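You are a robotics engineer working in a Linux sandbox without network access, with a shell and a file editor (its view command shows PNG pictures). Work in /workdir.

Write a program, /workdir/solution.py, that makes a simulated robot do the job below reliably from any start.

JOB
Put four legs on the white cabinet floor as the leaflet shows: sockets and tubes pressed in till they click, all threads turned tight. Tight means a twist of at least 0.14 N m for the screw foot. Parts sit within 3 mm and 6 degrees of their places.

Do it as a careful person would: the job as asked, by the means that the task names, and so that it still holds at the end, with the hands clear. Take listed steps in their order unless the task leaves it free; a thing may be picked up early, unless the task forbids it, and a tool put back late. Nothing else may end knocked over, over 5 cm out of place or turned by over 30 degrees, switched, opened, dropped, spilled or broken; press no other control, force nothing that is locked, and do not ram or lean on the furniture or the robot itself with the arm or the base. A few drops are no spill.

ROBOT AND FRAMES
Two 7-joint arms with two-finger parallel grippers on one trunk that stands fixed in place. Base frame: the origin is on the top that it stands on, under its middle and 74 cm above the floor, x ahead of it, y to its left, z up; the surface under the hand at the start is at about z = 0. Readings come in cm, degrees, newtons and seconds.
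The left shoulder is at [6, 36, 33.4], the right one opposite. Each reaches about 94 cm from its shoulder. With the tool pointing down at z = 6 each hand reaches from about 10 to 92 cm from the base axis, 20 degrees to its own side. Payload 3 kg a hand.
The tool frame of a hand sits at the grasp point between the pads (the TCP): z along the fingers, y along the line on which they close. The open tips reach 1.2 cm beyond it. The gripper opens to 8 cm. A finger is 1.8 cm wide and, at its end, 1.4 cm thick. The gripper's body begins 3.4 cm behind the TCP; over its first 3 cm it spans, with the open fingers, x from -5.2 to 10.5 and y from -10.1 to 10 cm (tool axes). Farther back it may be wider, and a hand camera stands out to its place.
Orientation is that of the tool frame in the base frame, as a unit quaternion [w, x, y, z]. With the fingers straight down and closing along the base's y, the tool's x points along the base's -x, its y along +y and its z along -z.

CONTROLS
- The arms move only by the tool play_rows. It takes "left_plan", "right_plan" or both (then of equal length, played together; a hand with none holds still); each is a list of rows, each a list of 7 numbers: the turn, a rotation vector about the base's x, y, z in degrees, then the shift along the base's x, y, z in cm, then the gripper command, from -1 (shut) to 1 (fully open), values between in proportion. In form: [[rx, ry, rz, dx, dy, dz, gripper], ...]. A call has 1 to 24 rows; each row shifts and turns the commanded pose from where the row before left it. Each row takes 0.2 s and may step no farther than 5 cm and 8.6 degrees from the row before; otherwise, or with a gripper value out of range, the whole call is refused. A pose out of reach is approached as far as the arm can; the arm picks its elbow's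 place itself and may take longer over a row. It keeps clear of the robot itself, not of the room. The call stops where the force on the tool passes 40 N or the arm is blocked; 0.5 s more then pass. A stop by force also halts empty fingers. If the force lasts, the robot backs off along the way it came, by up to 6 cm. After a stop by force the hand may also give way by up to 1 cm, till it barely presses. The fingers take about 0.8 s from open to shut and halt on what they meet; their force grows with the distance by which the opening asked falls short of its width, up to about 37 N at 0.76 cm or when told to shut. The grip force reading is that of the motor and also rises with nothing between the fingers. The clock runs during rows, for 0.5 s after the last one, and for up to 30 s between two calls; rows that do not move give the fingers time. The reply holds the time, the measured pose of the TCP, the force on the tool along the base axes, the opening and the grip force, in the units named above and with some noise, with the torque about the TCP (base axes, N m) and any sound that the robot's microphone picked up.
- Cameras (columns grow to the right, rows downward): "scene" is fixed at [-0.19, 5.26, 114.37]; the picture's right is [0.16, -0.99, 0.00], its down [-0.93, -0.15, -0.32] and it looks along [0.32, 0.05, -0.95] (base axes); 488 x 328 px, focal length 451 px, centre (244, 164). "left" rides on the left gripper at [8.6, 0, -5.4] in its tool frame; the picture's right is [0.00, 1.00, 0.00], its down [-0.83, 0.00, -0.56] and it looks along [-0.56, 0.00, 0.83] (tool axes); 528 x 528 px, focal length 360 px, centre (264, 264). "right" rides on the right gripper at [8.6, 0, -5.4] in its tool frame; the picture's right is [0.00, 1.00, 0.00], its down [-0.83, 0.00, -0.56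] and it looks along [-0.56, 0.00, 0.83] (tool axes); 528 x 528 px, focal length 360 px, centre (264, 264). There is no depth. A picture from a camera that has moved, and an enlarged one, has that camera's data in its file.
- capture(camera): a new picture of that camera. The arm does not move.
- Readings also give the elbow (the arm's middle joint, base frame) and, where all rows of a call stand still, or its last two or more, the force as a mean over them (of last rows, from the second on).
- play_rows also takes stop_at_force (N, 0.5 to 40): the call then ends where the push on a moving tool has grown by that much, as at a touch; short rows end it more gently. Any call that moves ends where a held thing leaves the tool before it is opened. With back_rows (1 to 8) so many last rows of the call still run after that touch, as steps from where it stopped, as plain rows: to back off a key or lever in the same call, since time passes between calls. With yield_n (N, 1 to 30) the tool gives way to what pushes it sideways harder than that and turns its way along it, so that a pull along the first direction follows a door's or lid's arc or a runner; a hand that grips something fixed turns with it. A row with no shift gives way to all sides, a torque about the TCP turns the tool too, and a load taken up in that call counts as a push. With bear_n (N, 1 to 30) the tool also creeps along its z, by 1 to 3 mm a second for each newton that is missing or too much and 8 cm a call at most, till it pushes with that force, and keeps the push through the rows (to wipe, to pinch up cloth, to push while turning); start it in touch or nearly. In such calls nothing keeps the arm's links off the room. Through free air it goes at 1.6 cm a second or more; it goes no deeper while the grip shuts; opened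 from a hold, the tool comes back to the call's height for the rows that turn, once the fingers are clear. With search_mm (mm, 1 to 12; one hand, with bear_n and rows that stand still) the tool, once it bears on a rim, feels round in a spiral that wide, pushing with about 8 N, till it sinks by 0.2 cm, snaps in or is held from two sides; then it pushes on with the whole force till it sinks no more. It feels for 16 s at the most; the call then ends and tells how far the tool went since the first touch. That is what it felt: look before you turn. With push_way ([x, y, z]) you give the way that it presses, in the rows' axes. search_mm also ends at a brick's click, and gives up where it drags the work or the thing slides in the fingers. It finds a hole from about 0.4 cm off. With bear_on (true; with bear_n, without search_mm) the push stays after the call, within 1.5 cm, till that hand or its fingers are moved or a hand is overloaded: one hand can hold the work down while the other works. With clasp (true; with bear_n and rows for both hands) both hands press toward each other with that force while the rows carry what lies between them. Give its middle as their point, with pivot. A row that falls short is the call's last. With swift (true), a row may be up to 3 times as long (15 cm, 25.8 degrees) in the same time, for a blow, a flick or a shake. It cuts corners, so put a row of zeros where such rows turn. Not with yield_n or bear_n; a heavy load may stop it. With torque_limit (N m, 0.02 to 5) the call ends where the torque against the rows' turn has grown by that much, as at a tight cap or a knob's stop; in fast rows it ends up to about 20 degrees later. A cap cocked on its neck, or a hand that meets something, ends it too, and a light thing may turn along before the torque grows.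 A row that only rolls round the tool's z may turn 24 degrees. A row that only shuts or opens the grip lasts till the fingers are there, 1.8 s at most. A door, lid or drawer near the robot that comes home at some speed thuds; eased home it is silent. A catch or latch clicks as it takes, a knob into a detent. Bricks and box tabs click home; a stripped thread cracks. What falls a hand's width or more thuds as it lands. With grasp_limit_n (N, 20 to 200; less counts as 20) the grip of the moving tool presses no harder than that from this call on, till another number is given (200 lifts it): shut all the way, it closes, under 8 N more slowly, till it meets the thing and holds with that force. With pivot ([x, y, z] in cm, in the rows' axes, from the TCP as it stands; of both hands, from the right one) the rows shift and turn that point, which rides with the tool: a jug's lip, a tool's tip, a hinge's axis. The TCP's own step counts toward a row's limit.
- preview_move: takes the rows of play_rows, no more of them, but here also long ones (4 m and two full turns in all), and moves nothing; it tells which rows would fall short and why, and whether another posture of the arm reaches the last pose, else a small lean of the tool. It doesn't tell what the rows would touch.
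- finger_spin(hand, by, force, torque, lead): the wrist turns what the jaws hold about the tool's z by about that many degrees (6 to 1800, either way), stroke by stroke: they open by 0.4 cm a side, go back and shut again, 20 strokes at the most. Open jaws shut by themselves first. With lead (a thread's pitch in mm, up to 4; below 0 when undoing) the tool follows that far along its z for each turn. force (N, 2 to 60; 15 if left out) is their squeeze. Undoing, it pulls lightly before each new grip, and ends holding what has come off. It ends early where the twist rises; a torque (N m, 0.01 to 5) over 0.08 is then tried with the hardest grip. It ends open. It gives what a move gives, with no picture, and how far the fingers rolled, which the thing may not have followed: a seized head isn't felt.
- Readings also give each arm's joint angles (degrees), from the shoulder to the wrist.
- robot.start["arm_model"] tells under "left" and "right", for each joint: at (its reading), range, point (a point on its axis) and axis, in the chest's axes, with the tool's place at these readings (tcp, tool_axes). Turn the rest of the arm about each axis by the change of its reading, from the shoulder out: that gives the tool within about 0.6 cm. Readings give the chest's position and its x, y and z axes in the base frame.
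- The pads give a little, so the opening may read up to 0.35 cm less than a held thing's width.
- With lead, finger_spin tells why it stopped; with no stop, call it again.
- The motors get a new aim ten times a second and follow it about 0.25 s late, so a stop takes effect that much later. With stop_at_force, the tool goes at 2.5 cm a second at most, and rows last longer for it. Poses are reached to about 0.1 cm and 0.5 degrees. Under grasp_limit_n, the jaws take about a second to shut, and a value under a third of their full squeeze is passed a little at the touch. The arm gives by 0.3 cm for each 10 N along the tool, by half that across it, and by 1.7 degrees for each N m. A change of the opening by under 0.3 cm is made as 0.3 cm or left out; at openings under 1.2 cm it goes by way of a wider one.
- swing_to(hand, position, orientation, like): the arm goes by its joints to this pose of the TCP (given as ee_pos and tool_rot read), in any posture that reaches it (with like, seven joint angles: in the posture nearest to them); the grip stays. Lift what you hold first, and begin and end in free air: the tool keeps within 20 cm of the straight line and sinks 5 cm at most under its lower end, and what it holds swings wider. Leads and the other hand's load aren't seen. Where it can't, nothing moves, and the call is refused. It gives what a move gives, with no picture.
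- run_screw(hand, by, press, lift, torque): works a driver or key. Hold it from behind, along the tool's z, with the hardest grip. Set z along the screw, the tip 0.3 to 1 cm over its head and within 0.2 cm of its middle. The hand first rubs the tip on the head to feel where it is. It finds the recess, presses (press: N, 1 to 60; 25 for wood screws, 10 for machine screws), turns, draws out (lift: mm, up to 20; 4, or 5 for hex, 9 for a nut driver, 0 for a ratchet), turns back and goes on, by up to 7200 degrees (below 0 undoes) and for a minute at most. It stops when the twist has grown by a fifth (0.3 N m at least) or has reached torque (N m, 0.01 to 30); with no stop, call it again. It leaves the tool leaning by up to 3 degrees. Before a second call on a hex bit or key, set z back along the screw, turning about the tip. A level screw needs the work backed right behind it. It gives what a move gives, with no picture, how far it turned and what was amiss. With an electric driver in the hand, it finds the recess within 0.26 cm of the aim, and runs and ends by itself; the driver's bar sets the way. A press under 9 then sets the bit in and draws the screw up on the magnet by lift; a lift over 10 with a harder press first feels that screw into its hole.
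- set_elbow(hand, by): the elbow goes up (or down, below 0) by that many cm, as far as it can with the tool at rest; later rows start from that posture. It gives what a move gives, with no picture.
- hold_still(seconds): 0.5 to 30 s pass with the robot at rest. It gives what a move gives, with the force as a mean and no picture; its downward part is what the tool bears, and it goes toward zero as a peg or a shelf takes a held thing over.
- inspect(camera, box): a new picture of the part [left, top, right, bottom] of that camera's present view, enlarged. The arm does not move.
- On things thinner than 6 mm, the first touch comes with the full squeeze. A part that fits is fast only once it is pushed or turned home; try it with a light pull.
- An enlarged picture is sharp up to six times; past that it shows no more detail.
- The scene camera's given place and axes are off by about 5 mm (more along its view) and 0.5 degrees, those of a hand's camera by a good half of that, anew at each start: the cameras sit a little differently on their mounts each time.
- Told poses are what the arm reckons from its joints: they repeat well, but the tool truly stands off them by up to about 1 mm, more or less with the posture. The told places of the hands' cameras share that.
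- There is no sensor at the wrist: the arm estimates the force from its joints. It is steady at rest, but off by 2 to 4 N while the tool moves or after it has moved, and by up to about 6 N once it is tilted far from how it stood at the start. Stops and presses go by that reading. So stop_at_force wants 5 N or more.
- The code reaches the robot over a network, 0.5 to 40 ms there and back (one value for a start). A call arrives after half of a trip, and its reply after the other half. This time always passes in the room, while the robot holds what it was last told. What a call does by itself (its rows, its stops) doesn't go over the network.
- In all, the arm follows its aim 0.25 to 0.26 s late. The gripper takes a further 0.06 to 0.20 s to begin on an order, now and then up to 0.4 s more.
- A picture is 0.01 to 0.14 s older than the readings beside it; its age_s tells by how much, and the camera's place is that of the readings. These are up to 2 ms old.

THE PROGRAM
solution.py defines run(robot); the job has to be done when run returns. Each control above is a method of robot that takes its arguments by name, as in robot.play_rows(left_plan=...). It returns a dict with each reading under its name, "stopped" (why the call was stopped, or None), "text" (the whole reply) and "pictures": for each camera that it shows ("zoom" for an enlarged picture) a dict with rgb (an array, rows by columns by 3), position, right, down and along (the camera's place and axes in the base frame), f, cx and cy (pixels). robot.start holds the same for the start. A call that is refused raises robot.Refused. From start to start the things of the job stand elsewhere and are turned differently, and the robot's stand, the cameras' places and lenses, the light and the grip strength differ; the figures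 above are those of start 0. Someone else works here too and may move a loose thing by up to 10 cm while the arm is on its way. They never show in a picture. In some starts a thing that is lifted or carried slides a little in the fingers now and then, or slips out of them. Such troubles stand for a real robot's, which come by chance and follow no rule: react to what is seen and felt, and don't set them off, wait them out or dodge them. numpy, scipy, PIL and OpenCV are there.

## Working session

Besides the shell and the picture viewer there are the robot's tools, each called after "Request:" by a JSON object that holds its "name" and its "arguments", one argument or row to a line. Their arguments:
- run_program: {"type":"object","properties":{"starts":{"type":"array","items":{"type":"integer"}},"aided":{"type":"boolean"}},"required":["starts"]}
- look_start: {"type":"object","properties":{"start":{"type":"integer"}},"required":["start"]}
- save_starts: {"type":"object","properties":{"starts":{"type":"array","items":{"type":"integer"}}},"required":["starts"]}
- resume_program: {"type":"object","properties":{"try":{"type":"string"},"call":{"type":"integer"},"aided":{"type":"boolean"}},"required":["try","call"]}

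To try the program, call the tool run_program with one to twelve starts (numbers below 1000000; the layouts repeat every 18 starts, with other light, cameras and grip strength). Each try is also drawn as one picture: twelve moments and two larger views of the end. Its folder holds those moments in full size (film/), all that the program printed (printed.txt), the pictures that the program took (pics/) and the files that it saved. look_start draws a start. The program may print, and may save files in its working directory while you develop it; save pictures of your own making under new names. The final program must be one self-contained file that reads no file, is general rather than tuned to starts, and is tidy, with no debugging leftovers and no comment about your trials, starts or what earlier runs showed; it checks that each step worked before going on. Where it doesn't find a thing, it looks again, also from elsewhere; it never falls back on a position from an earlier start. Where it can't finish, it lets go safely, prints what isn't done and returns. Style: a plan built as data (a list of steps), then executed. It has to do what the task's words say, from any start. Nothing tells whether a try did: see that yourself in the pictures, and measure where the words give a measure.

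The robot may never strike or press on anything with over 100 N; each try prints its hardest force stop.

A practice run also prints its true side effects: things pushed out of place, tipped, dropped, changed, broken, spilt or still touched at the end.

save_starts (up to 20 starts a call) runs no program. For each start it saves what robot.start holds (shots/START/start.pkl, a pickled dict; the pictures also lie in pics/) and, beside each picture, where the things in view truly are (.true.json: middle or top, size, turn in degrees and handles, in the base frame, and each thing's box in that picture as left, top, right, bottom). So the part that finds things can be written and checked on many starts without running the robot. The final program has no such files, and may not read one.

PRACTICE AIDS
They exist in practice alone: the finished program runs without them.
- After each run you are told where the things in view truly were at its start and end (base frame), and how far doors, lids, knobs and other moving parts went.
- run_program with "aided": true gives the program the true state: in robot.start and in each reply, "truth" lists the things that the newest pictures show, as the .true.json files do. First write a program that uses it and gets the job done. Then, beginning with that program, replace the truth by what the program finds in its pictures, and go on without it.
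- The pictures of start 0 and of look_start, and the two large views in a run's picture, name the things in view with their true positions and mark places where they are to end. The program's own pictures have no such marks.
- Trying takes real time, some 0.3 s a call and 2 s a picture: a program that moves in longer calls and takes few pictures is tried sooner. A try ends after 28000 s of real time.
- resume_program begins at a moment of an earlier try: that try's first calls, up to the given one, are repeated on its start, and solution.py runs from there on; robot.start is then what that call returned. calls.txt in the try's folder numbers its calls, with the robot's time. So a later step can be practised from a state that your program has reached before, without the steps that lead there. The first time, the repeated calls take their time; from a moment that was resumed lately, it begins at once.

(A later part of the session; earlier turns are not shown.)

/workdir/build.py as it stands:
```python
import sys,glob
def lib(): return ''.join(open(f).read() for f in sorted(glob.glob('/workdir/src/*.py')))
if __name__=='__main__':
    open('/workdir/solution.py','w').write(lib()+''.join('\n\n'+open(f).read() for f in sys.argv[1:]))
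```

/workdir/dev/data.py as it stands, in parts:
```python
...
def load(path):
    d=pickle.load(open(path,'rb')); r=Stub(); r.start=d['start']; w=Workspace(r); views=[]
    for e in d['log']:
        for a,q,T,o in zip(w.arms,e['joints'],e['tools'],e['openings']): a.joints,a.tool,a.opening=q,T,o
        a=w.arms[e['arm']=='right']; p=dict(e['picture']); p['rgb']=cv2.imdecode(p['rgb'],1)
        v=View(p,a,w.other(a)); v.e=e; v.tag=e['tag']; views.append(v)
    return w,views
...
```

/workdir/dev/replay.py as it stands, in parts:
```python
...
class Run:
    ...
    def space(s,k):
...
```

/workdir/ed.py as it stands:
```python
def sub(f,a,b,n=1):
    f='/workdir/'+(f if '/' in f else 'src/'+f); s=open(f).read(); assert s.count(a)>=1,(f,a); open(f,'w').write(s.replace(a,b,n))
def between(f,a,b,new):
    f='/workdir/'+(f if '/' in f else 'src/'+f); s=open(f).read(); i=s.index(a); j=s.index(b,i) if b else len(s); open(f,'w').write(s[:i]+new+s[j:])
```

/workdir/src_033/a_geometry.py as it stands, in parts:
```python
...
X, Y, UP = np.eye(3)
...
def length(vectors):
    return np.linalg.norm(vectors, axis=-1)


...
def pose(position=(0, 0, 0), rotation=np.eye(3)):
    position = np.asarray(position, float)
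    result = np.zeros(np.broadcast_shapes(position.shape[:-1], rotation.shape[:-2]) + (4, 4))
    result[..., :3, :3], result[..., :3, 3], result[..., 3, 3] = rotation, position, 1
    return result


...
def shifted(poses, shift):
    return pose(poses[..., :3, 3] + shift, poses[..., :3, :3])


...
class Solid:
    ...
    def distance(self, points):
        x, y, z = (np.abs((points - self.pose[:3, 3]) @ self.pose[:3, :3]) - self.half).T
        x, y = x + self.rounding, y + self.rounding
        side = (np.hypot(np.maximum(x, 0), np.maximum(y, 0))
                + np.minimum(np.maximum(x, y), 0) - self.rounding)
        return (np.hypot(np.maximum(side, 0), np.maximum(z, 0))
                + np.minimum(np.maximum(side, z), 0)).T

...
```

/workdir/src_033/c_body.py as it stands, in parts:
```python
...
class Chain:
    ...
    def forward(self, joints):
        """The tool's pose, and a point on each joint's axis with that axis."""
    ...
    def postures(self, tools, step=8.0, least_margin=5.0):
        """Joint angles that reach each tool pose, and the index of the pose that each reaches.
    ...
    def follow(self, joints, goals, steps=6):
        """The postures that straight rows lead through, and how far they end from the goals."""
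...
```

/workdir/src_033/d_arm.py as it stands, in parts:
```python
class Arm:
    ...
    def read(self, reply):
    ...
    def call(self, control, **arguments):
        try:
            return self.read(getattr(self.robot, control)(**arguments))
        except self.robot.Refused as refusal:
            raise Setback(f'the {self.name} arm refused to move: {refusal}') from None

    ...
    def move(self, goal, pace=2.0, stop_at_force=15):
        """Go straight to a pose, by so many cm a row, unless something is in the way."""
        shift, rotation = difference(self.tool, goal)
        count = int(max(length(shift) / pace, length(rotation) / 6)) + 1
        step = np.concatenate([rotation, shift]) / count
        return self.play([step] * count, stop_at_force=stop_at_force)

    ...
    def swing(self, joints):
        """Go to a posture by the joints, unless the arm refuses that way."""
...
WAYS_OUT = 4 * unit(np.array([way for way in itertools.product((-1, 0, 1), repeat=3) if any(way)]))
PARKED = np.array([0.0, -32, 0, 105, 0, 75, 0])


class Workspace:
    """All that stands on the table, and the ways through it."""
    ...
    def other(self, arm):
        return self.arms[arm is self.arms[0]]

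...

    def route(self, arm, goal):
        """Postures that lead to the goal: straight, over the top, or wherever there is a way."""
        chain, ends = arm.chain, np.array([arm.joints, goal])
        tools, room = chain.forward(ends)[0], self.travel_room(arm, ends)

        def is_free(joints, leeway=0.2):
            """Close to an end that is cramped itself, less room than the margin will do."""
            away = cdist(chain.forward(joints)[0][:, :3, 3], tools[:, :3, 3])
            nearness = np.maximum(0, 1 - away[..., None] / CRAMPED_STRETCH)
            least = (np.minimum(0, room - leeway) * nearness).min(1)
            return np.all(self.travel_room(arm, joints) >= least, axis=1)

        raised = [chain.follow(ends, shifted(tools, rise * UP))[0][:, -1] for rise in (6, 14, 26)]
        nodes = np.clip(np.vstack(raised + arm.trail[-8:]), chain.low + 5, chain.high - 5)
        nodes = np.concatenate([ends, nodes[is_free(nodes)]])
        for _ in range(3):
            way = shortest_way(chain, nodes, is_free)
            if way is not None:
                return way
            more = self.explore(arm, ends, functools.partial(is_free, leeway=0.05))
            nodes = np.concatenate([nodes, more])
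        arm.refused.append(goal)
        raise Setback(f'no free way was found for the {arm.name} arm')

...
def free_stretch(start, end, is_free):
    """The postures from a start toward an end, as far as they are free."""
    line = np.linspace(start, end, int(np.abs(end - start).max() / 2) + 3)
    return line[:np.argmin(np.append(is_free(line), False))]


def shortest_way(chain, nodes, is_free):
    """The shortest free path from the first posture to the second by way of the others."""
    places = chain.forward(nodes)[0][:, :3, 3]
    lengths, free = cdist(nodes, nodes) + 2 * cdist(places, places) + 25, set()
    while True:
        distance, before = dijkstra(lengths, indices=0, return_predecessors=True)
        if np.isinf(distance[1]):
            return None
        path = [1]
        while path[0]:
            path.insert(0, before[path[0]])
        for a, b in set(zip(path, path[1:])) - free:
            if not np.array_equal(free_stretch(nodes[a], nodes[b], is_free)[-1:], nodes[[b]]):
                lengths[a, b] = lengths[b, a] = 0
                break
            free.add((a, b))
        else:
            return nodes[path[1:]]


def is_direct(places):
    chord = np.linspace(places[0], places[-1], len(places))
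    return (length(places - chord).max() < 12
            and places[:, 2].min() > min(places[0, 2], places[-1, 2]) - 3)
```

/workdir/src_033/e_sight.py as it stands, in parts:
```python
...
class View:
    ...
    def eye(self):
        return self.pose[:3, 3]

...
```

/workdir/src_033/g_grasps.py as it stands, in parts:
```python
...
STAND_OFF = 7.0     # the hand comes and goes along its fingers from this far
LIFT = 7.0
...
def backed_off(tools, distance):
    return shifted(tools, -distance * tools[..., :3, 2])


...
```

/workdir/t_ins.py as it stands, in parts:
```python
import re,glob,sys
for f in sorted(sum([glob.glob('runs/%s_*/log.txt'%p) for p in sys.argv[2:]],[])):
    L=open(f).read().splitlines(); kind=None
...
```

```bash
cd /workdir && cat > t_carry.py <<'E'
exec(open('/workdir/dev/replay.py').read())
np.set_printoptions(suppress=True,precision=0,linewidth=200)
rows=[]
for path in sorted(glob.glob('/workdir/runs/03[12]_start*')):
    name=path.split('/')[-1]
    if not glob.glob(path+'/trace.pkl'): continue
    r=Run(name)
    for k in range(1,len(r.views)):
        a,b=r.views[k-1],r.views[k]
        if a['by']=='reach_for' and b['by']=='look_at_load':
            i=int(b['arm']=='right'); w=r.space(k); arm=w.arms[i]
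            if not arm.load: continue
            q0=a['state']['arms'][i]['joints']; t0=a['state']['arms'][i]['tool']
            goal=arm.joints.copy()
            t1=shifted(backed_off(t0,-STAND_OFF),LIFT*UP)
            q1=arm.chain.follow(q0[None],t1[None])[0][0,-1]
            arm.joints,arm.tool=q1,t1; arm.load.pose=t1@arm.hold
            try: way=w.route(arm,goal)
            except Setback: print(name,k,'no route'); continue
            nodes=np.vstack([q1,way]); line=np.concatenate([np.linspace(p,q,20) for p,q in zip(nodes,nodes[1:])])
            P=arm.chain.forward(line)[0][:,:3,3]
            L=length(np.diff(P,axis=0)).sum(); D=length(P[-1]-P[0]); inland=-w.bench.distance(P*[1,1,0]-25*UP)
            rows.append((L,D,P[:,2].max(),inland.min(),inland[0],np.abs(goal-q1).max(),len(way)))
            if L>D+25 or P[:,2].max()>30: print(name,k,arm.name,arm.load.kind.name,'L %.0f D %.0f zmax %.0f inland %.0f/%.0f dq %.0f n %d'%rows[-1],P[0],P[-1],goal-q1)
rows=np.array(rows); np.set_printoptions(precision=1)
print(len(rows)); print(np.percentile(rows,[5,25,50,75,90,97,100],axis=0))
print(w.bench.low,w.bench.high)
E
OMP_NUM_THREADS=1 timeout 550 python t_carry.py
```

```text
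031_start109 57 right tube L 95 D 25 zmax 44 inland 22/22 dq 114 n 3 [ 43. -18.  11.] [27.  0. 18.] [ -67.   41.   86.    3.  -29.   -4. -114.]
031_start110 48 left socket L 91 D 54 zmax 30 inland 15/15 dq 119 n 3 [26. 45. 12.] [ 21. -10.  10.] [-60. -44. 119. -33. -33. -35. 104.]
031_start114 30 left socket L 89 D 56 zmax 26 inland 15/15 dq 136 n 3 [ 28. -37.  12.] [26. 18. 10.] [-108.    3.   55.   71.  -23.   39. -136.]
031_start114 77 right tube L 102 D 57 zmax 43 inland 18/18 dq 99 n 3 [ 47. -35.  11.] [26. 18. 17.] [-31.  24.  95. -16.   6. -15. -99.]
031_start114 86 left tube L 107 D 65 zmax 38 inland 9/15 dq 112 n 2 [58. 51.  9.] [26. -5. 16.] [ 99.  13.  -5. -42. -53. 112.  99.]
031_start115 32 right socket L 134 D 54 zmax 38 inland 15/17 dq 111 n 3 [ 25. -51.  12.] [26.  3. 10.] [-32. -40. 111. -17.  -2. -38.  87.]
031_start115 90 left tube L 56 D 32 zmax 30 inland 22/22 dq 161 n 3 [51. 23. 10.] [26.  3. 16.] [ 53.  22.   6. -24. -22.  73. 161.]
031_start115 95 left tube L 119 D 72 zmax 39 inland 11/22 dq 87 n 3 [ 30. -28.  11.] [54. 40. 13.] [ -9. -18. -48.  39. -49.  20.  87.]
031_start115 99 left tube L 104 D 67 zmax 39 inland 8/10 dq 42 n 2 [54. 41. 13.] [ 26. -19.  16.] [ 42.  25.  38. -25. -33.  21.  -8.]
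031_start115 139 right foot L 86 D 60 zmax 34 inland 12/12 dq 98 n 2 [ 34. -55.  10.] [26.  3. 20.] [ 98.   7.  -0. -16.  67.   8.  70.]
031_start115 149 left foot L 80 D 56 zmax 34 inland 17/17 dq 173 n 2 [41. 34. 11.] [ 26. -19.  20.] [-42.  24. 106. -38.  12.  10. 173.]
031_start117 30 right socket L 86 D 57 zmax 23 inland 14/14 dq 125 n 3 [ 26. -44.  11.] [26. 14. 11.] [-49. -19. 124. -40. -43. -34. 125.]
031_start117 40 right tube L 94 D 39 zmax 35 inland 11/11 dq 110 n 3 [ 53. -46.   9.] [41. -9. 15.] [ -29.  -16.   95.   -9. -110.   58. -104.]
031_start117 60 left foot L 78 D 48 zmax 34 inland 22/22 dq 31 n 3 [51. 37. 12.] [41. -9. 20.] [ 30.  22.  31. -29. -18.  26.   2.]
031_start119 70 right tube L 92 D 63 zmax 31 inland 9/9 dq 166 n 3 [ 47. -49.   9.] [41. 13. 17.] [  -9.   31.   72.  -26.  -62.   15. -166.]
031_start120 43 right socket L 86 D 50 zmax 25 inland 11/11 dq 63 n 3 [ 60. -36.  11.] [26.  1. 11.] [-16.  15.  63.  31. -34. -11.  49.]
031_start120 48 left tube L 69 D 30 zmax 37 inland 17/18 dq 105 n 2 [ 40. -29.  11.] [41.  1. 15.] [-105.   -6.   63.   64.   99.  -22.  -38.]
031_start120 58 left tube L 70 D 21 zmax 29 inland 22/22 dq 116 n 3 [37. 41. 11.] [26. 23. 15.] [ 86.   5.   7.  -9.  89. 116. -96.]
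031_start120 87 right tube L 99 D 45 zmax 36 inland 11/11 dq 140 n 4 [ 53. -36.  10.] [27. -0. 15.] [-105.  -22.  140.   29.   28.  -23.  -72.]
031_start120 110 right tube L 79 D 45 zmax 30 inland 15/16 dq 100 n 3 [ 61. -27.   9.] [26.  1. 16.] [ 77.  -3.  -4. -27.  10. 100.  54.]
031_start120 204 right foot L 103 D 68 zmax 37 inland 11/11 dq 72 n 2 [ 57. -37.  11.] [26. 24. 20.] [  2.  10.  72. -27. -40.  22.  23.]
031_start120 227 right foot L 102 D 68 zmax 37 inland 11/11 dq 59 n 2 [ 57. -37.  11.] [26. 23. 20.] [ 18.  15.  59. -28. -37.  25.  -9.]
031_start121 58 left tube L 65 D 46 zmax 30 inland 22/22 dq 120 n 2 [ 38. -33.  15.] [41. 13. 16.] [ 18. -51. -54.  62.  13.   1. 120.]
031_start121 117 left foot L 80 D 61 zmax 31 inland 14/14 dq 112 n 2 [63. 39. 10.] [27. -9. 20.] [-41.   8. 112.  35. -66. -32. -98.]
031_start122 20 left socket L 93 D 56 zmax 36 inland 15/15 dq 66 n 2 [41. 56. 11.] [41.  0. 10.] [ 18.  -0.  55.  -1. -66. -35. -12.]
031_start122 82 right tube L 98 D 60 zmax 35 inland 14/14 dq 87 n 3 [ 58. -33.   9.] [41. 23. 15.] [-40.  13.  87. -36.  87.  22. -60.]
031_start122 87 left tube L 78 D 37 zmax 34 inland 4/4 dq 109 n 2 [31. 67.  9.] [62. 47.  8.] [ -26.   37.   48.  -25.  -49.  -24. -109.]
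031_start122 91 left tube L 96 D 48 zmax 35 inland 9/11 dq 168 n 3 [67. 47.  9.] [26. 23. 15.] [ 62. -30.  -2.  51.  -4.  30. 168.]
031_start122 123 left foot L 88 D 52 zmax 34 inland 19/19 dq 54 n 3 [51. 51. 13.] [41.  0. 20.] [  8. -30.  54.  -3. -54.  -3. -32.]
031_start122 166 right foot L 85 D 62 zmax 34 inland 12/12 dq 68 n 2 [ 44. -35.  10.] [26. 23. 20.] [ 47.  12.  39. -27. -68. -26. -51.]
031_start123 51 left tube L 90 D 35 zmax 42 inland 12/14 dq 111 n 3 [64. 49.  9.] [41. 23. 16.] [106. -35. -49.  47. -52.   8. 111.]
031_start123 60 right tube L 138 D 70 zmax 42 inland 8/8 dq 81 n 3 [ 58. -39.   9.] [26. 23. 16.] [  2.  15.  79.  20. -55. -71. -81.]
031_start123 65 left tube L 194 D 68 zmax 52 inland 4/4 dq 120 n 4 [31. 68.  9.] [26. -0. 17.] [ 98.  39.  36. -55.  80. 120. -55.]
031_start123 90 right foot L 78 D 54 zmax 34 inland 19/19 dq 103 n 2 [ 40. -29.  13.] [26. 24. 20.] [103.  -9. -28. -49.  30.  -5.  33.]
031_start125 50 left tube L 72 D 35 zmax 36 inland 17/17 dq 123 n 2 [45. 53. 10.] [26. 23. 16.] [  32.   -5.   42.   -1. -109.   57.  123.]
031_start125 55 left tube L 131 D 71 zmax 37 inland 8/22 dq 88 n 3 [35. -8. 11.] [58. 59.  8.] [-88.   8.   4.   0.  -9. -17. -71.]
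031_start125 59 left tube L 101 D 67 zmax 31 inland 11/11 dq 102 n 4 [60. 59.  9.] [27.  1. 17.] [ -18.   10.   71.   55.   21.  -29. -102.]
031_start125 98 left foot L 112 D 66 zmax 36 inland 13/14 dq 127 n 3 [61. 56. 10.] [26.  0. 20.] [  31.  -12.   32.   36.   30.  -12. -127.]
032_start126 47 left tube L 74 D 56 zmax 31 inland 16/16 dq 112 n 2 [ 35. -32.  10.] [41. 23. 17.] [ -31.  -33.   15.   76.  -74.   45. -112.]
032_start126 57 left tube L 84 D 43 zmax 37 inland 22/22 dq 89 n 3 [38. 41. 11.] [26. -0. 16.] [-20.   5.  89. -73. -86.  68.  62.]
032_start128 32 right socket L 99 D 58 zmax 25 inland 12/13 dq 120 n 3 [ 25. -45.  11.] [21. 14. 11.] [ 19. -31.  52. -38.  -2. -23. 120.]
032_start128 37 left socket L 101 D 54 zmax 36 inland 17/17 dq 88 n 3 [26. 45. 12.] [21. -9. 10.] [ -4. -42.  64. -35.  -9. -23.  88.]
032_start128 47 right tube L 74 D 48 zmax 32 inland 14/14 dq 85 n 3 [  1. -20.   9.] [36. 13. 17.] [ 67.  25. -74. -23.   2.  85.  72.]
032_start128 52 left tube L 117 D 70 zmax 35 inland 10/22 dq 47 n 3 [ 38. -27.  10.] [57. 39.  8.] [-41. -21. -22.  47.  20. -23. -10.]
032_start128 56 left tube L 92 D 47 zmax 35 inland 9/11 dq 178 n 3 [61. 38.  9.] [21. 13. 15.] [111. -14. -42.  21.  16.  41. 178.]
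032_start128 76 left tube L 90 D 61 zmax 20 inland 10/10 dq 89 n 4 [23. 51.  9.] [21. -9. 16.] [-14.  51.  89. -24.  34. -23. -77.]
032_start128 101 right foot L 56 D 33 zmax 34 inland 22/22 dq 73 n 2 [46. 34. 13.] [21. 13. 20.] [ 46. -52. -37.  73.   1. -20.  17.]
032_start128 111 right foot L 70 D 44 zmax 34 inland 17/17 dq 137 n 3 [ 51. -40.  10.] [21. -9. 20.] [137. -40. -58.  16.  16.  20. 137.]
032_start129 37 left socket L 92 D 47 zmax 38 inland 22/22 dq 72 n 2 [28. 47. 12.] [26.  1. 11.] [ 40. -42.  28. -12.  11. -31.  72.]
032_start130 56 left tube L 86 D 41 zmax 35 inland 15/18 dq 112 n 3 [60. 45.  9.] [26. 23. 15.] [ 86.  -3. -18.  22. -56.  44. 112.]
032_start130 73 left tube L 52 D 22 zmax 31 inland 22/22 dq 103 n 3 [ 34. -19.  10.] [26.  1. 17.] [ -94.    3.   55.   67.   35.  -40. -103.]
032_start131 37 left socket L 146 D 83 zmax 52 inland 1/22 dq 54 n 3 [ 18. -28.  11.] [60. 43.  8.] [-41. -13. -54.  -1.  32.  23. -42.]
032_start131 41 left socket L 104 D 63 zmax 37 inland 15/17 dq 36 n 3 [60. 43. 11.] [ 26. -10.  11.] [ 36. -17.  34.  19.   4. -20.  34.]
032_start131 58 right tube L 69 D 23 zmax 29 inland 22/22 dq 119 n 3 [37. 33. 11.] [26. 13. 15.] [-96.   2.  86.  46. 119.   3. -83.]
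032_start131 63 right tube L 86 D 50 zmax 43 inland 21/21 dq 63 n 2 [25. 41. 11.] [26. -9. 17.] [ -3. -42. -27.  63.   2.  46.  38.]
032_start134 54 left tube L 66 D 37 zmax 24 inland 16/17 dq 124 n 3 [45. 45. 10.] [26. 13. 15.] [  18.  -26.   61.  -24. -124.   23.   52.]
032_start134 59 right tube L 70 D 44 zmax 30 inland 22/22 dq 128 n 2 [43. 31. 11.] [ 26. -10.  16.] [ 18. -27. -65.  89.  94.  56. 128.]
032_start134 109 right foot L 77 D 20 zmax 37 inland 15/22 dq 127 n 3 [ 45. -28.  12.] [ 59. -42.  11.] [ 108.   -4. -109.  -17.  -45.    2.  127.]
032_start135 42 left tube L 77 D 55 zmax 31 inland 15/15 dq 144 n 2 [37. 46. 10.] [41. -9. 17.] [   6.   24.   59.  -17.   72.  -27. -144.]
032_start135 49 right tube L 119 D 61 zmax 41 inland 11/11 dq 78 n 3 [ 54. -46.   9.] [41. 13. 15.] [ -8.  15.  57.  -5.  57. -25. -78.]
032_start136 34 right socket L 86 D 57 zmax 25 inland 13/14 dq 101 n 3 [ 27. -44.  11.] [26. 14. 11.] [ 16. -17.  56. -42.  -3. -17. 101.]
032_start136 58 right socket L 94 D 51 zmax 37 inland 11/12 dq 75 n 3 [ 63. -45.  11.] [26. -9. 11.] [ 43. -36.  12.  54.  75. -30.  -6.]
032_start136 83 right tube L 102 D 54 zmax 43 inland 17/17 dq 79 n 3 [ 46. -40.  10.] [41. 13. 17.] [ 51.   7.   9.   7.  -3. -67. -79.]
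032_start136 88 left tube L 61 D 34 zmax 31 inland 14/14 dq 153 n 3 [29. 47. 10.] [26. 13. 17.] [  -6.  -25.   65.  -26.  -35.   26. -153.]
032_start136 161 right foot L 68 D 38 zmax 36 inland 15/15 dq 157 n 2 [ 42. -42.  10.] [26. -9. 20.] [ 84.   2.   6. -18. -88.  50. 157.]
032_start137 57 left socket L 105 D 63 zmax 36 inland 16/18 dq 40 n 3 [60. 44. 10.] [26. -9. 10.] [ 40.  -8.  32.  10. -22.  -5.  -0.]
032_start137 97 right tube L 99 D 64 zmax 35 inland 8/8 dq 178 n 2 [ 47. -50.   9.] [41. 13. 16.] [ -0.  16.  59. -29. -40.  28. 178.]
032_start137 137 right tube L 130 D 72 zmax 22 inland -6/5 dq 200 n 4 [ -3. -10.   9.] [ 60. -46.  13.] [-112.   82.  -34.  -30.  176.   44.  200.]
032_start137 182 left foot L 135 D 64 zmax 46 inland 16/17 dq 75 n 3 [60. 44. 10.] [26. -9. 20.] [25. 27. 46.  4. 75. 23. -2.]
032_start138 37 left socket L 171 D 90 zmax 66 inland 4/20 dq 52 n 2 [ 14. -19.  11.] [61. 58.  9.] [-52.   0. -43. -13.  36.  19.  52.]
032_start138 49 left socket L 107 D 60 zmax 37 inland 16/18 dq 47 n 3 [60. 50. 11.] [26.  0. 10.] [ 32.   2.  47.  10. -38.  28. -41.]
032_start138 59 left tube L 81 D 53 zmax 24 inland 18/18 dq 108 n 3 [ 40. -29.  10.] [41. 24. 15.] [-62. -37.   2.  46. 108.  38. -89.]
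032_start138 64 left tube L 71 D 22 zmax 29 inland 22/22 dq 122 n 3 [37. 41. 11.] [26. 23. 15.] [ 122.    1.  -28.   -7.   95.  111. -104.]
032_start138 69 left tube L 131 D 70 zmax 41 inland 3/22 dq 100 n 3 [37. -8. 11.] [59. 58. 12.] [ -68.   13.   -8.  -12.  -82.    8. -100.]
032_start138 73 left tube L 103 D 68 zmax 30 inland 11/12 dq 80 n 3 [60. 60. 13.] [26.  1. 16.] [ 80. -42.   0.  38.  44.  -8. -24.]
032_start142 37 left socket L 74 D 47 zmax 26 inland 22/22 dq 73 n 3 [28. 47. 12.] [26.  1. 10.] [ 24. -34.  33. -22.   1. -10.  73.]
032_start142 59 left tube L 53 D 4 zmax 34 inland 12/13 dq 81 n 2 [64. 40.  9.] [63. 44.  8.] [ 42.  -9. -45.   2.  42.  -9.  81.]
032_start142 63 left tube L 81 D 60 zmax 37 inland 12/12 dq 144 n 4 [65. 45.  9.] [26.  0. 16.] [109. -18. -38.  21.   4.  24. 144.]
287
[[ 13.7  13.3  12.    8.4  10.3  22.6   1. ]
 [ 27.5  24.7  16.5  15.3  16.3  41.9   1. ]
 [ 50.2  37.8  20.1  21.7  21.7  65.1   2. ]
 [ 74.4  52.7  27.3  21.7  21.7 100.3   3. ]
 [ 96.8  61.1  36.2  21.7  21.7 133.2   3. ]
 [123.8  69.7  42.2  21.7  21.7 167.    3. ]
 [194.   90.1  65.8  21.7  21.7 209.3   4. ]]
[ -7.9 -47.5 -46.7] [76.8 71.1  0. ]
```

```bash
cd /workdir && for f in runs/0{24,27,28,29,30,31,32}_start*/log.txt; do grep -H -B3 "slipped" $f | sed 's/runs\///; s/\/log.txt//' | cut -c1-210; done | grep -v "^--" | head -120
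```

```text
024_start1- 142.8    recognise -> (np.True_, [22, 23, 24], 'socket [ 19.53 -22.55   2.91] t15 q0.95', 'err [-0.07  0.05  0.11] tilt 15.5/16', 'last 1.08') (0.6s cpu)
024_start1- 142.8   pick_up left socket [ 19.53 -22.55   2.91] t15 q0.95 fit c1.6 w3.9 z1.4 s0.0 p30 slant16 o6.1
024_start1- 152.6   pick_up -> o3.72 (0.0s cpu)
024_start1: 152.6     SETBACK in carry : the socket slipped out of the fingers view 24 call 109
024_start1-1526.5    recognise -> (np.True_, [163, 164, 165], 'foot [ 59.62 -32.98   1.89] t64 q0.67', 'err [ 0.12  0.02 -0.01] tilt 63.8/64', 'last 0.64') (0.3s cpu)
024_start1-1526.5   pick_up right foot [ 59.62 -32.98   1.89] t64 q0.67 fit c2.6 w5.1 z1.5 s0.0 p-30 slant34 o7.3
024_start1-1536.5   pick_up -> o5.06 (0.0s cpu)
024_start1:1536.5     SETBACK in carry : the foot slipped out of the fingers view 165 call 819
027_start13- 313.1   pick_up left socket [62.98 29.15  2.08] t25 q0.96 fit c1.6 w3.9 z1.4 s0.0 p-30 slant5 o6.1
027_start13- 321.7    shut o3.82
027_start13- 325.0   pick_up -> o3.82 (0.0s cpu)
027_start13: 325.0     SETBACK in carry : the socket slipped out of the fingers view 41 call 217
027_start13- 425.5    shut o3.80
027_start13- 428.8   pick_up -> o3.80 (0.0s cpu)
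027_start13- 428.8   lay_aside 
027_start13: 428.8     SETBACK in carry : the socket slipped out of the fingers view 58 call 290
027_start14-1124.1   pick_up -> o1.68 (0.0s cpu)
027_start14-1124.1     SETBACK in carry : the foot cannot be put down as it is held view 101 call 573
027_start14-1124.1  lay_aside 
027_start14:1124.1    SETBACK in carry : the foot slipped out of the fingers view 101 call 573
027_start16- 214.5   pick_up right socket [27.98 36.38  3.89] t0 q1.03 fit c2.0 w3.9 z1.4 s0.0 p15 slant15 o6.1
027_start16- 221.3    shut o3.73
027_start16- 223.6    . play_r [20] [27.97 36.4  10.47] F [-0.4 -3.1 -0.4] o1.19 ['stopped in row 3 (right hand): the held thing left the tool']
027_start16: 223.6    SETBACK in pick_up : the socket slipped out of the fingers view 31 call 150
027_start16- 728.6   pick_up left tube [60.39 43.95  1.67] t90 q0.71 ASIDE c4.7 w3.4 z-1.0 s0.0 p-90 slant0 o5.6
027_start16- 735.1    shut o3.27
027_start16- 737.5    . play_r [20] [60.35 44.92  7.01] F [ 0.5  0.4 -1.3] o0.00 ['stopped in row 3 (left hand): the held thing left the tool']
027_start16: 737.5    SETBACK in pick_up : the tube slipped out of the fingers view 96 call 486
027_start17- 372.1   pick_up right tube [38.   36.55  5.57] t1 q0.75 fit c1.8 w3.4 z2.0 s0.0 p-15 slant14 o5.6
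027_start17- 379.1    shut o3.36
027_start17- 381.7    . play_r [20] [38.02 36.52 13.55] F [ 1.7 -1.7 -0.3] o0.39 ['stopped in row 4 (right hand): the held thing left the tool']
027_start17: 381.7    SETBACK in pick_up : the tube slipped out of the fingers view 46 call 240
027_start2-1490.9     look_at_load -> SLID v187 moved 2.64 hold [0.37 0.   1.59] axis [-0.14 -0.04 -0.99] q0.63 err [-0.08  0.09  0.64] tilt 22.9/10 (0.4s cpu)
027_start2-1490.9     SETBACK in carry : the left arm was stopped on its way: stopped (left hand): the held thing left the tool; the commanded pose is now the measured one view 187 call 894
027_start2-1490.9  lay_aside 
027_start2:1490.9    SETBACK in carry : the tube slipped out of the fingers view 187 call 894
027_start4-1271.8   pick_up left foot [60.17 43.96  1.89] t65 q0.70 fit c2.4 w5.1 z1.5 s-0.0 p45 slant20 o7.3
027_start4-1278.3    shut o5.08
027_start4-1281.7   pick_up -> o5.08 (0.0s cpu)
027_start4:1281.7     SETBACK in carry : the foot slipped out of the fingers view 110 call 634
030_start11- 680.9   pick_up right tube [ 2.48 -6.44  1.68] t90 q0.47 ASIDE c15.4 w3.4 z3.1 s0.9 p60 slant33 o5.3
030_start11- 690.4    shut o3.52
030_start11- 692.0    . play_r [20] [-0.21 -8.91  5.16] F [ 0.1  1.2 -3.6] o0.00 ['stopped in row 2 (right hand): the held thing left the tool']
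030_start11: 692.0    SETBACK in pick_up : the tube slipped out of the fingers view 12 call 60
031_start109- 555.1   pick_up -> o1.98 (0.0s cpu)
031_start109- 555.1     SETBACK in carry : the foot cannot be put down as it is held view 61 call 338
031_start109- 555.1  lay_aside 
031_start109: 555.1    SETBACK in carry : the foot slipped out of the fingers view 61 call 338
031_start109-1280.4    shut o2.03
031_start109-1283.8   pick_up -> o2.03 (0.0s cpu)
031_start109-1283.8   lay_aside 
031_start109:1283.8     SETBACK in carry : the foot slipped out of the fingers view 104 call 596
031_start110- 181.0   pick_up right socket [23.02 26.4   3.93] t0 q1.14 fit c1.4 w3.9 z1.4 s-0.0 p15 slant15 o6.1
031_start110- 188.7    shut o3.72
031_start110- 190.4    . play_r [20] [23.18 26.45  8.92] F [-0.2  2.1 -1.7] o0.00 ['stopped in row 2 (right hand): the held thing left the tool']
031_start110: 190.4    SETBACK in pick_up : the socket slipped out of the fingers view 24 call 115
031_start110- 793.1     EASE [ 13.  57.  66. 130. -43.  31.  34.]
031_start110- 795.6     . play_r [15] [  6.97 -19.56   7.96] F [-1.7 -1.3 -0.6] o2.97 ['stopped in row 3 (left hand): felt']
031_start110- 795.6     EASE [ 16.  60.  63. 125. -43.  32.  30.]
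031_start110: 795.6     SETBACK in carry : the tube slipped out of the fingers view 85 call 421
031_start115- 283.6   pick_up right socket [ 19.44 -41.44   3.61] t1 q0.95 fit c6.5 w3.9 z1.4 s-0.0 p45 slant46 o6.1
031_start115- 290.7    shut o3.82
031_start115- 292.7    . play_r [20] [ 19.72 -41.49   8.02] F [-2.1 -0.5 -1.3] o0.00 ['stopped in row 2 (right hand): the held thing left the tool']
031_start115: 292.7    SETBACK in pick_up : the socket slipped out of the fingers view 36 call 190
031_start115-1246.3    shut o5.11
031_start115-1249.4    . play_r [20] [ 42.45 -50.85  12.29] F [-2.3  0.6 -0.3] o4.03 ['stopped in row 4 (right hand): the held thing left the tool']
031_start115-1249.4   pick_up -> o4.03 (0.0s cpu)
031_start115:1249.4     SETBACK in carry : the foot slipped out of the fingers view 125 call 649
031_start119- 300.6   pick_up left socket [ 24.39 -35.42   3.77] t4 q0.95 fit c2.8 w3.9 z1.4 s0.0 p30 slant28 o6.1
031_start119- 307.7    shut o3.81
031_start119- 311.0   pick_up -> o3.81 (0.0s cpu)
031_start119: 311.0     SETBACK in carry : the socket slipped out of the fingers view 46 call 201
031_start121- 110.4   pick_up right socket [28.08 26.44  3.84] t0 q0.96 fit c1.3 w3.9 z0.9 s0.0 p0 slant0 o6.1
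031_start121- 118.0    shut o3.91
031_start121- 120.7    . play_r [20] [28.1  26.42 11.02] F [ 0.  -0.2  0. ] o0.00 ['stopped in row 4 (right hand): the held thing left the tool']
031_start121: 120.7    SETBACK in pick_up : the socket slipped out of the fingers view 19 call 75
031_start122-1146.0   pick_up -> o1.26 (0.0s cpu)
031_start122-1146.0     SETBACK in carry : the foot cannot be put down as it is held view 142 call 664
031_start122-1146.0  lay_aside 
031_start122:1146.0    SETBACK in carry : the foot slipped out of the fingers view 142 call 664
032_start136- 495.8   pick_up right tube [ 48.73 -40.31   3.27] t92 q0.69 fit c3.2 w3.4 z2.0 s0.0 p-45 slant47 o5.6
032_start136- 503.2    shut o3.31
032_start136- 506.6   pick_up -> o3.31 (0.0s cpu)
032_start136: 506.6     SETBACK in carry : the tube slipped out of the fingers view 67 call 330
032_start136- 767.2   pick_up right tube [ 60.07 -40.7    1.76] t91 q0.65 fit c3.9 w3.4 z3.1 s0.0 p-60 slant31 o5.6
032_start136- 774.3    shut o3.27
032_start136- 776.5    . play_r [20] [ 63.33 -40.8    6.7 ] F [ 0.4 -2.2  0.9] o0.00 ['stopped in row 3 (right hand): the held thing left the tool']
032_start136: 776.5    SETBACK in pick_up : the tube slipped out of the fingers view 110 call 520
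032_start137- 499.4   pick_up right tube [ 50.13 -48.13   1.7 ] t91 q0.70 fit c4.5 w3.4 z3.1 s0.0 p-60 slant31 o5.6
032_start137- 505.7    shut o3.32
032_start137- 509.1   pick_up -> o3.32 (0.0s cpu)
032_start137: 509.1     SETBACK in carry : the tube slipped out of the fingers view 69 call 333
```

```bash
cd /workdir && for r in runs/033_start2*; do echo "$r: $(tail -1 $r/calls.txt)"; grep -c . $r/printed.txt; done | paste - -; grep -c slipped runs/03[123]_start*/printed.txt | tr '\n' ' '
```

```text
runs/033_start200: 752 1598.1 s swing_to	1
runs/033_start201: 650 1436.6 s swing_to	1
runs/033_start202: 669 1440.8 s swing_to	1
runs/033_start203: 855 1089.5 s swing_to	8
runs/033_start204: 802 1606.0 s swing_to	3
runs/033_start205: 683 1445.9 s swing_to	1
runs/033_start206: 669 1453.2 s swing_to	1
runs/033_start207: 670 1450.9 s swing_to	1
runs/033_start208: 939 1799.2 s swing_to	5
runs/033_start209: 822 1699.4 s swing_to	3
runs/033_start210: 779 1644.9 s swing_to	1
runs/033_start211: 718 1517.0 s swing_to	2
runs/031_start109/printed.txt:1 runs/031_start110/printed.txt:2 runs/031_start114/printed.txt:0 runs/031_start115/printed.txt:2 runs/031_start117/printed.txt:0 runs/031_start119/printed.txt:1 runs/031_start120/printed.txt:0 runs/031_start121/printed.txt:1 runs/031_start122/printed.txt:0 runs/031_start123/printed.txt:0 runs/031_start125/printed.txt:0 runs/032_start126/printed.txt:0 runs/032_start128/printed.txt:0 runs/032_start129/printed.txt:0 runs/032_start130/printed.txt:0 runs/032_start131/printed.txt:0 runs/032_start134/printed.txt:0 runs/032_start135/printed.txt:0 runs/032_start136/printed.txt:2 runs/032_start137/printed.txt:1 runs/032_start138/printed.txt:0 runs/032_start142/printed.txt:0 runs/033_start200/printed.txt:0 runs/033_start201/printed.txt:0 runs/033_start202/printed.txt:0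 runs/033_start203/printed.txt:1 runs/033_start204/printed.txt:1 runs/033_start205/printed.txt:0 runs/033_start206/printed.txt:0 runs/033_start207/printed.txt:0 runs/033_start208/printed.txt:2 runs/033_start209/printed.txt:0 runs/033_start210/printed.txt:0 runs/033_start211/printed.txt:0 
```

```bash
cd /workdir && cat > dev/speed.py <<'E'
def run(robot):
    space = Workspace(robot)
    arm = space.arms[0]
    arm.move(shifted(arm.tool, 12 * UP))
    t = [arm.call('hold_still', seconds=0.5)['time']]
    for d in (2, 4, 7, 10, 14, 20, 30):
        for sign in (-1, 1):
            goal = shifted(arm.tool, sign * d * Y)
            q = arm.chain.follow(arm.joints[None], goal[None])[0][0, -1]
            dq = np.abs(q - arm.joints).max()
            t0 = arm.call('hold_still', seconds=0.5)['time']
            arm.swing(q)
            t1 = arm.call('hold_still', seconds=0.5)['time']
            print(d, round(dq), round(t1 - t0 - 1.0, 2))
    for d in (20, 40, 80):
        for sign in (-1, 1):
            q = arm.joints + sign * d * np.eye(7)[6]
            t0 = arm.call('hold_still', seconds=0.5)['time']
            arm.swing(q)
            t1 = arm.call('hold_still', seconds=0.5)['time']
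            print('q7', d, round(t1 - t0 - 1.0, 2))
E
python build.py dev/speed.py
```

```text
(no output)
```

Request:
{"name": "run_program", "arguments": {
  "starts": [0]
}}

```text
start 0: the program crashed; ended at 52 s after 43 calls; force stops 1, the hardest at 48 N; side effects: none; picture: runs/036_start0/film.png
truly, at the start (base frame, cm): leg socket middle [28.0, 36.5, 3.8], turned -90.0 degrees; leg socket middle [30.6, 54.7, 3.6], turned -80.0 degrees; leg socket middle [28.0, -12.5, 3.8], turned -90.0 degrees; leg socket middle [21.6, -31.5, 2.8], turned -142.0 degrees; leg tube middle [39.7, 41.2, 3.2], turned -91.0 degrees; leg tube middle [49.4, 52.1, 3.2], turned -163.0 degrees; leg tube middle [35.3, -8.2, 3.2], turned 72.0 degrees; leg tube middle [38.0, -30.7, 3.2], turned 117.0 degrees; screw foot middle [46.7, 36.5, 3.8], turned -90.0 degrees; screw foot middle [50.4, 44.5, 3.8], turned -137.0 degrees; screw foot middle [49.9, -8.6, 3.8], turned 95.0 degrees; screw foot middle [47.2, -27.0, 3.8], turned 122.0 degrees; leg leaflet middle [65.4, 14.8, 13.3], turned -90.0 degrees; cabinet floor middle [33.7, 12.0, 2.4], turned -90.0 degrees; leg kit board middle [35.5, 12.0, 1.8], turned -90.0 degrees
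truly, at the end (base frame, cm): leg socket middle [28.0, 36.5, 3.8], turned -90.0 degrees; leg socket middle [30.6, 54.7, 3.6], turned -80.0 degrees; leg socket middle [28.0, -12.5, 3.8], turned -90.0 degrees; leg socket middle [21.6, -31.5, 2.8], turned -142.0 degrees; leg tube middle [39.7, 41.2, 3.2], turned -91.0 degrees; leg tube middle [49.4, 52.1, 3.2], turned -163.0 degrees; leg tube middle [35.3, -8.2, 3.2], turned 72.0 degrees; leg tube middle [38.0, -30.7, 3.2], turned 117.0 degrees; screw foot middle [46.7, 36.5, 3.8], turned -90.0 degrees; screw foot middle [50.4, 44.5, 3.8], turned -137.0 degrees; screw foot middle [49.9, -8.6, 3.8], turned 95.0 degrees; screw foot middle [47.2, -27.0, 3.8], turned 122.0 degrees; leg leaflet middle [65.4, 14.8, 13.3], turned -90.0 degrees; cabinet floor middle [33.7, 12.0, 2.4], turned -90.0 degrees; leg kit board middle [35.5, 12.0, 1.8], turned -90.0 degrees
2 2 0.8
2 2 0.8
4 4 0.8
4 4 0.9
7 7 1.0
7 7 1.0
10 10 1.8
10 10 1.8
14 15 1.9
14 15 1.9
20 21 2.1
20 21 1.5
30 32 0.1
Traceback (most recent call last):
  File "solution.py", line 2177, in run
    arm.swing(q)
    ~~~~~~~~~^^^
  File "solution.py", line 542, in swing
    raise Setback(f'the {self.name} arm was stopped on its way: {reply["stopped"]}')
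<run_path>.Setback: the left arm was stopped on its way: stopped (left hand): the force on the tool passed its limit at 48 N (the readings are from after the stop); the commanded pose is now the measured one
```

```bash
cd /workdir && python - <<'E'
s=open('dev/speed.py').read()
s=s.replace("    t = [arm","    other = space.arms[1]; other.move(shifted(other.tool, 12 * UP)); other.swing(PARKED)\n    t = [arm").replace("(2, 4, 7, 10, 14, 20, 30)","(2, 4, 7, 10, 14, 20, 30, 45)")
open('dev/speed.py','w').write(s)
E
python build.py dev/speed.py
```

```text
(no output)
```

Request:
{"name": "run_program", "arguments": {
  "starts": [0],
  "aided": true
}}

```text
start 0: the program ran to its end; ended at 95 s after 70 calls; force stops 0; side effects: none; picture: runs/037_start0/film.png
truly, at the start (base frame, cm): leg socket middle [28.0, 36.5, 3.8], turned -90.0 degrees; leg socket middle [30.6, 54.7, 3.6], turned -80.0 degrees; leg socket middle [28.0, -12.5, 3.8], turned -90.0 degrees; leg socket middle [21.6, -31.5, 2.8], turned -142.0 degrees; leg tube middle [39.7, 41.2, 3.2], turned -91.0 degrees; leg tube middle [49.4, 52.1, 3.2], turned -163.0 degrees; leg tube middle [35.3, -8.2, 3.2], turned 72.0 degrees; leg tube middle [38.0, -30.7, 3.2], turned 117.0 degrees; screw foot middle [46.7, 36.5, 3.8], turned -90.0 degrees; screw foot middle [50.4, 44.5, 3.8], turned -137.0 degrees; screw foot middle [49.9, -8.6, 3.8], turned 95.0 degrees; screw foot middle [47.2, -27.0, 3.8], turned 122.0 degrees; leg leaflet middle [65.4, 14.8, 13.3], turned -90.0 degrees; cabinet floor middle [33.7, 12.0, 2.4], turned -90.0 degrees; leg kit board middle [35.5, 12.0, 1.8], turned -90.0 degrees
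truly, at the end (base frame, cm): leg socket middle [28.0, 36.5, 3.8], turned -90.0 degrees; leg socket middle [30.6, 54.7, 3.6], turned -80.0 degrees; leg socket middle [28.0, -12.5, 3.8], turned -90.0 degrees; leg socket middle [21.6, -31.5, 2.8], turned -142.0 degrees; leg tube middle [39.7, 41.2, 3.2], turned -91.0 degrees; leg tube middle [49.4, 52.1, 3.2], turned -163.0 degrees; leg tube middle [35.3, -8.2, 3.2], turned 72.0 degrees; leg tube middle [38.0, -30.7, 3.2], turned 117.0 degrees; screw foot middle [46.7, 36.5, 3.8], turned -90.0 degrees; screw foot middle [50.4, 44.5, 3.8], turned -137.0 degrees; screw foot middle [49.9, -8.6, 3.8], turned 95.0 degrees; screw foot middle [47.2, -27.0, 3.8], turned 122.0 degrees
2 2 0.9
2 2 0.9
4 4 0.9
4 4 0.9
7 7 0.9
7 7 0.9
10 11 1.0
10 10 1.8
14 15 1.9
14 15 1.9
20 21 2.1
20 21 2.1
30 32 2.3
30 32 2.3
45 50 2.1
45 50 2.1
q7 20 1.2
q7 20 1.2
q7 40 1.8
q7 40 1.7
q7 80 2.8
q7 80 2.8
```

```bash
cd /workdir && cat > e1.py <<'E'
from ed import *
sub('d_arm.py', '''PARKED = np.array([0.0, -32, 0, 105, 0, 75, 0])
''', '''PARKED = np.array([0.0, -32, 0, 105, 0, 75, 0])
CARRYING_HEIGHTS = (16, 21, 28)
''')
sub('d_arm.py', '''    def route(self, arm, goal):
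''', '''    def swing_costs(self, arm, nodes):
        """What it costs to swing between each two of some postures.

        A load is best kept low and far from the bench's edges: it stays there if it falls.
        """
        places = arm.chain.forward(np.linspace(nodes[:, None], nodes, 7))[0][..., :3, 3]
        middles, toll = (places[1:] + places[:-1]) / 2, 2.0
        if arm.load:
            inland = -self.bench.distance(middles * [1, 1, 0] - 25 * UP)
            toll = (middles[..., 2] / 8) ** 2 * (1 + np.maximum(0, 18 - inland) / 6)
        return cdist(nodes, nodes) + np.sum(toll * length(np.diff(places, axis=0)), 0) + 25

    def route(self, arm, goal):
''')
sub('d_arm.py', '''        nodes = np.clip(np.vstack(raised + arm.trail[-8:]), chain.low + 5, chain.high - 5)
''', '''        level = [level_way(chain, ends, height) for height in CARRYING_HEIGHTS if arm.load]
        nodes = np.clip(np.vstack(raised + level + arm.trail[-8:]), chain.low + 5, chain.high - 5)
''')
sub('d_arm.py', "way = shortest_way(chain, nodes, is_free)", "way = cheapest_way(nodes, self.swing_costs(arm, nodes), is_free)")
between('d_arm.py', 'def shortest_way(', 'def is_direct(', '''def level_way(chain, ends, height):
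    """Postures between two others, with the hand at some height over the straight line."""
    between = np.linspace(*ends, 7)
    tools = chain.forward(between)[0]
    line = np.linspace(*tools[[0, -1], :3, 3], len(tools)) * [1, 1, 0] + height * UP
    return chain.follow(between, pose(line, tools[:, :3, :3]))[0][:, -1]


def cheapest_way(nodes, costs, is_free):
    """The cheapest free path from the first posture to the second by way of the others."""
    free = set()
    while True:
        totals, before = dijkstra(costs, indices=0, return_predecessors=True)
        if np.isinf(totals[1]):
            return None
        path = [1]
        while path[0]:
            path.insert(0, before[path[0]])
        for a, b in set(zip(path, path[1:])) - free:
            if not np.array_equal(free_stretch(nodes[a], nodes[b], is_free)[-1:], nodes[[b]]):
                costs[a, b] = costs[b, a] = 0
                break
            free.add((a, b))
        else:
            return nodes[path[1:]]


''')
E
python e1.py && tail -45 src/d_arm.py | head -50 && sed -i 's/            try: way=w.route(arm,goal)/            t00=time.process_time()\n            try: way=w.route(arm,goal)/; s/np.abs(goal-q1).max(),len(way)))/np.abs(goal-q1).max(),len(way),time.process_time()-t00))/; s/dq %.0f n %d/dq %.0f n %d cpu %.1f/; s/if L>D+25 or P\[:,2\].max()>30/if L>D+30 or P[:,2].max()>27/' t_carry.py && OMP_NUM_THREADS=1 timeout 550 python t_carry.py
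```

```text
        if np.abs(arm.joints - PARKED).max() > 10:
            self.travel(arm, PARKED)


def screen_at(y):
    return box((-200, 200), (y, 200), (0, 200))


def free_stretch(start, end, is_free):
    """The postures from a start toward an end, as far as they are free."""
    line = np.linspace(start, end, int(np.abs(end - start).max() / 2) + 3)
    return line[:np.argmin(np.append(is_free(line), False))]


def level_way(chain, ends, height):
    """Postures between two others, with the hand at some height over the straight line."""
    between = np.linspace(*ends, 7)
    tools = chain.forward(between)[0]
    line = np.linspace(*tools[[0, -1], :3, 3], len(tools)) * [1, 1, 0] + height * UP
    return chain.follow(between, pose(line, tools[:, :3, :3]))[0][:, -1]


def cheapest_way(nodes, costs, is_free):
    """The cheapest free path from the first posture to the second by way of the others."""
    free = set()
    while True:
        totals, before = dijkstra(costs, indices=0, return_predecessors=True)
        if np.isinf(totals[1]):
            return None
        path = [1]
        while path[0]:
            path.insert(0, before[path[0]])
        for a, b in set(zip(path, path[1:])) - free:
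            if not np.array_equal(free_stretch(nodes[a], nodes[b], is_free)[-1:], nodes[[b]]):
                costs[a, b] = costs[b, a] = 0
                break
            free.add((a, b))
        else:
            return nodes[path[1:]]


def is_direct(places):
    chord = np.linspace(places[0], places[-1], len(places))
    return (length(places - chord).max() < 12
            and places[:, 2].min() > min(places[0, 2], places[-1, 2]) - 3)
031_start122 82 right tube L 71 D 60 zmax 28 inland 14/14 dq 87 n 3 cpu 0.6 [ 58. -33.   9.] [41. 23. 15.] [-40.  13.  87. -36.  87.  22. -60.]
031_start122 91 left tube L 80 D 48 zmax 35 inland 10/11 dq 168 n 4 cpu 1.0 [67. 47.  9.] [26. 23. 15.] [ 62. -30.  -2.  51.  -4.  30. 168.]
031_start123 51 left tube L 92 D 35 zmax 42 inland 14/14 dq 111 n 4 cpu 1.0 [64. 49.  9.] [41. 23. 16.] [106. -35. -49.  47. -52.   8. 111.]
031_start125 98 left foot L 76 D 66 zmax 28 inland 14/14 dq 127 n 4 cpu 0.4 [61. 56. 10.] [26.  0. 20.] [  31.  -12.   32.   36.   30.  -12. -127.]
032_start128 52 left tube L 86 D 70 zmax 28 inland 15/22 dq 47 n 5 cpu 0.4 [ 38. -27.  10.] [57. 39.  8.] [-41. -21. -22.  47.  20. -23. -10.]
032_start128 76 left tube L 94 D 61 zmax 28 inland 10/10 dq 89 n 5 cpu 1.8 [23. 51.  9.] [21. -9. 16.] [-14.  51.  89. -24.  34. -23. -77.]
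032_start131 37 left socket L 99 D 83 zmax 28 inland 17/22 dq 54 n 3 cpu 0.6 [ 18. -28.  11.] [60. 43.  8.] [-41. -13. -54.  -1.  32.  23. -42.]
032_start131 63 right tube L 57 D 50 zmax 28 inland 21/21 dq 63 n 2 cpu 0.6 [25. 41. 11.] [26. -9. 17.] [ -3. -42. -27.  63.   2.  46.  38.]
032_start137 137 right tube L 133 D 72 zmax 21 inland -6/5 dq 200 n 5 cpu 10.9 [ -3. -10.   9.] [ 60. -46.  13.] [-112.   82.  -34.  -30.  176.   44.  200.]
032_start138 49 left socket L 75 D 60 zmax 28 inland 18/18 dq 47 n 4 cpu 0.5 [60. 50. 11.] [26.  0. 10.] [ 32.   2.  47.  10. -38.  28. -41.]
032_start142 59 left tube L 41 D 4 zmax 28 inland 13/13 dq 81 n 2 cpu 0.6 [64. 40.  9.] [63. 44.  8.] [ 42.  -9. -45.   2.  42.  -9.  81.]
032_start142 63 left tube L 81 D 60 zmax 37 inland 12/12 dq 144 n 4 cpu 4.1 [65. 45.  9.] [26.  0. 16.] [109. -18. -38.  21.   4.  24. 144.]
287
[[ 13.7  13.3  12.   10.   10.3  22.6   1.    0. ]
 [ 26.6  24.7  16.   15.4  16.3  41.9   1.    0. ]
 [ 40.8  37.8  17.2  21.7  21.7  65.1   2.    0.1]
 [ 56.   52.7  21.   21.7  21.7 100.3   3.    0.2]
 [ 67.7  61.1  21.   21.7  21.7 133.2   3.    0.4]
 [ 80.7  69.7  28.   21.7  21.7 167.    4.    0.7]
 [133.2  90.1  42.2  21.7  21.7 209.3   5.   10.9]]
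[ -7.9 -47.5 -46.7] [76.8 71.1  0. ]
```

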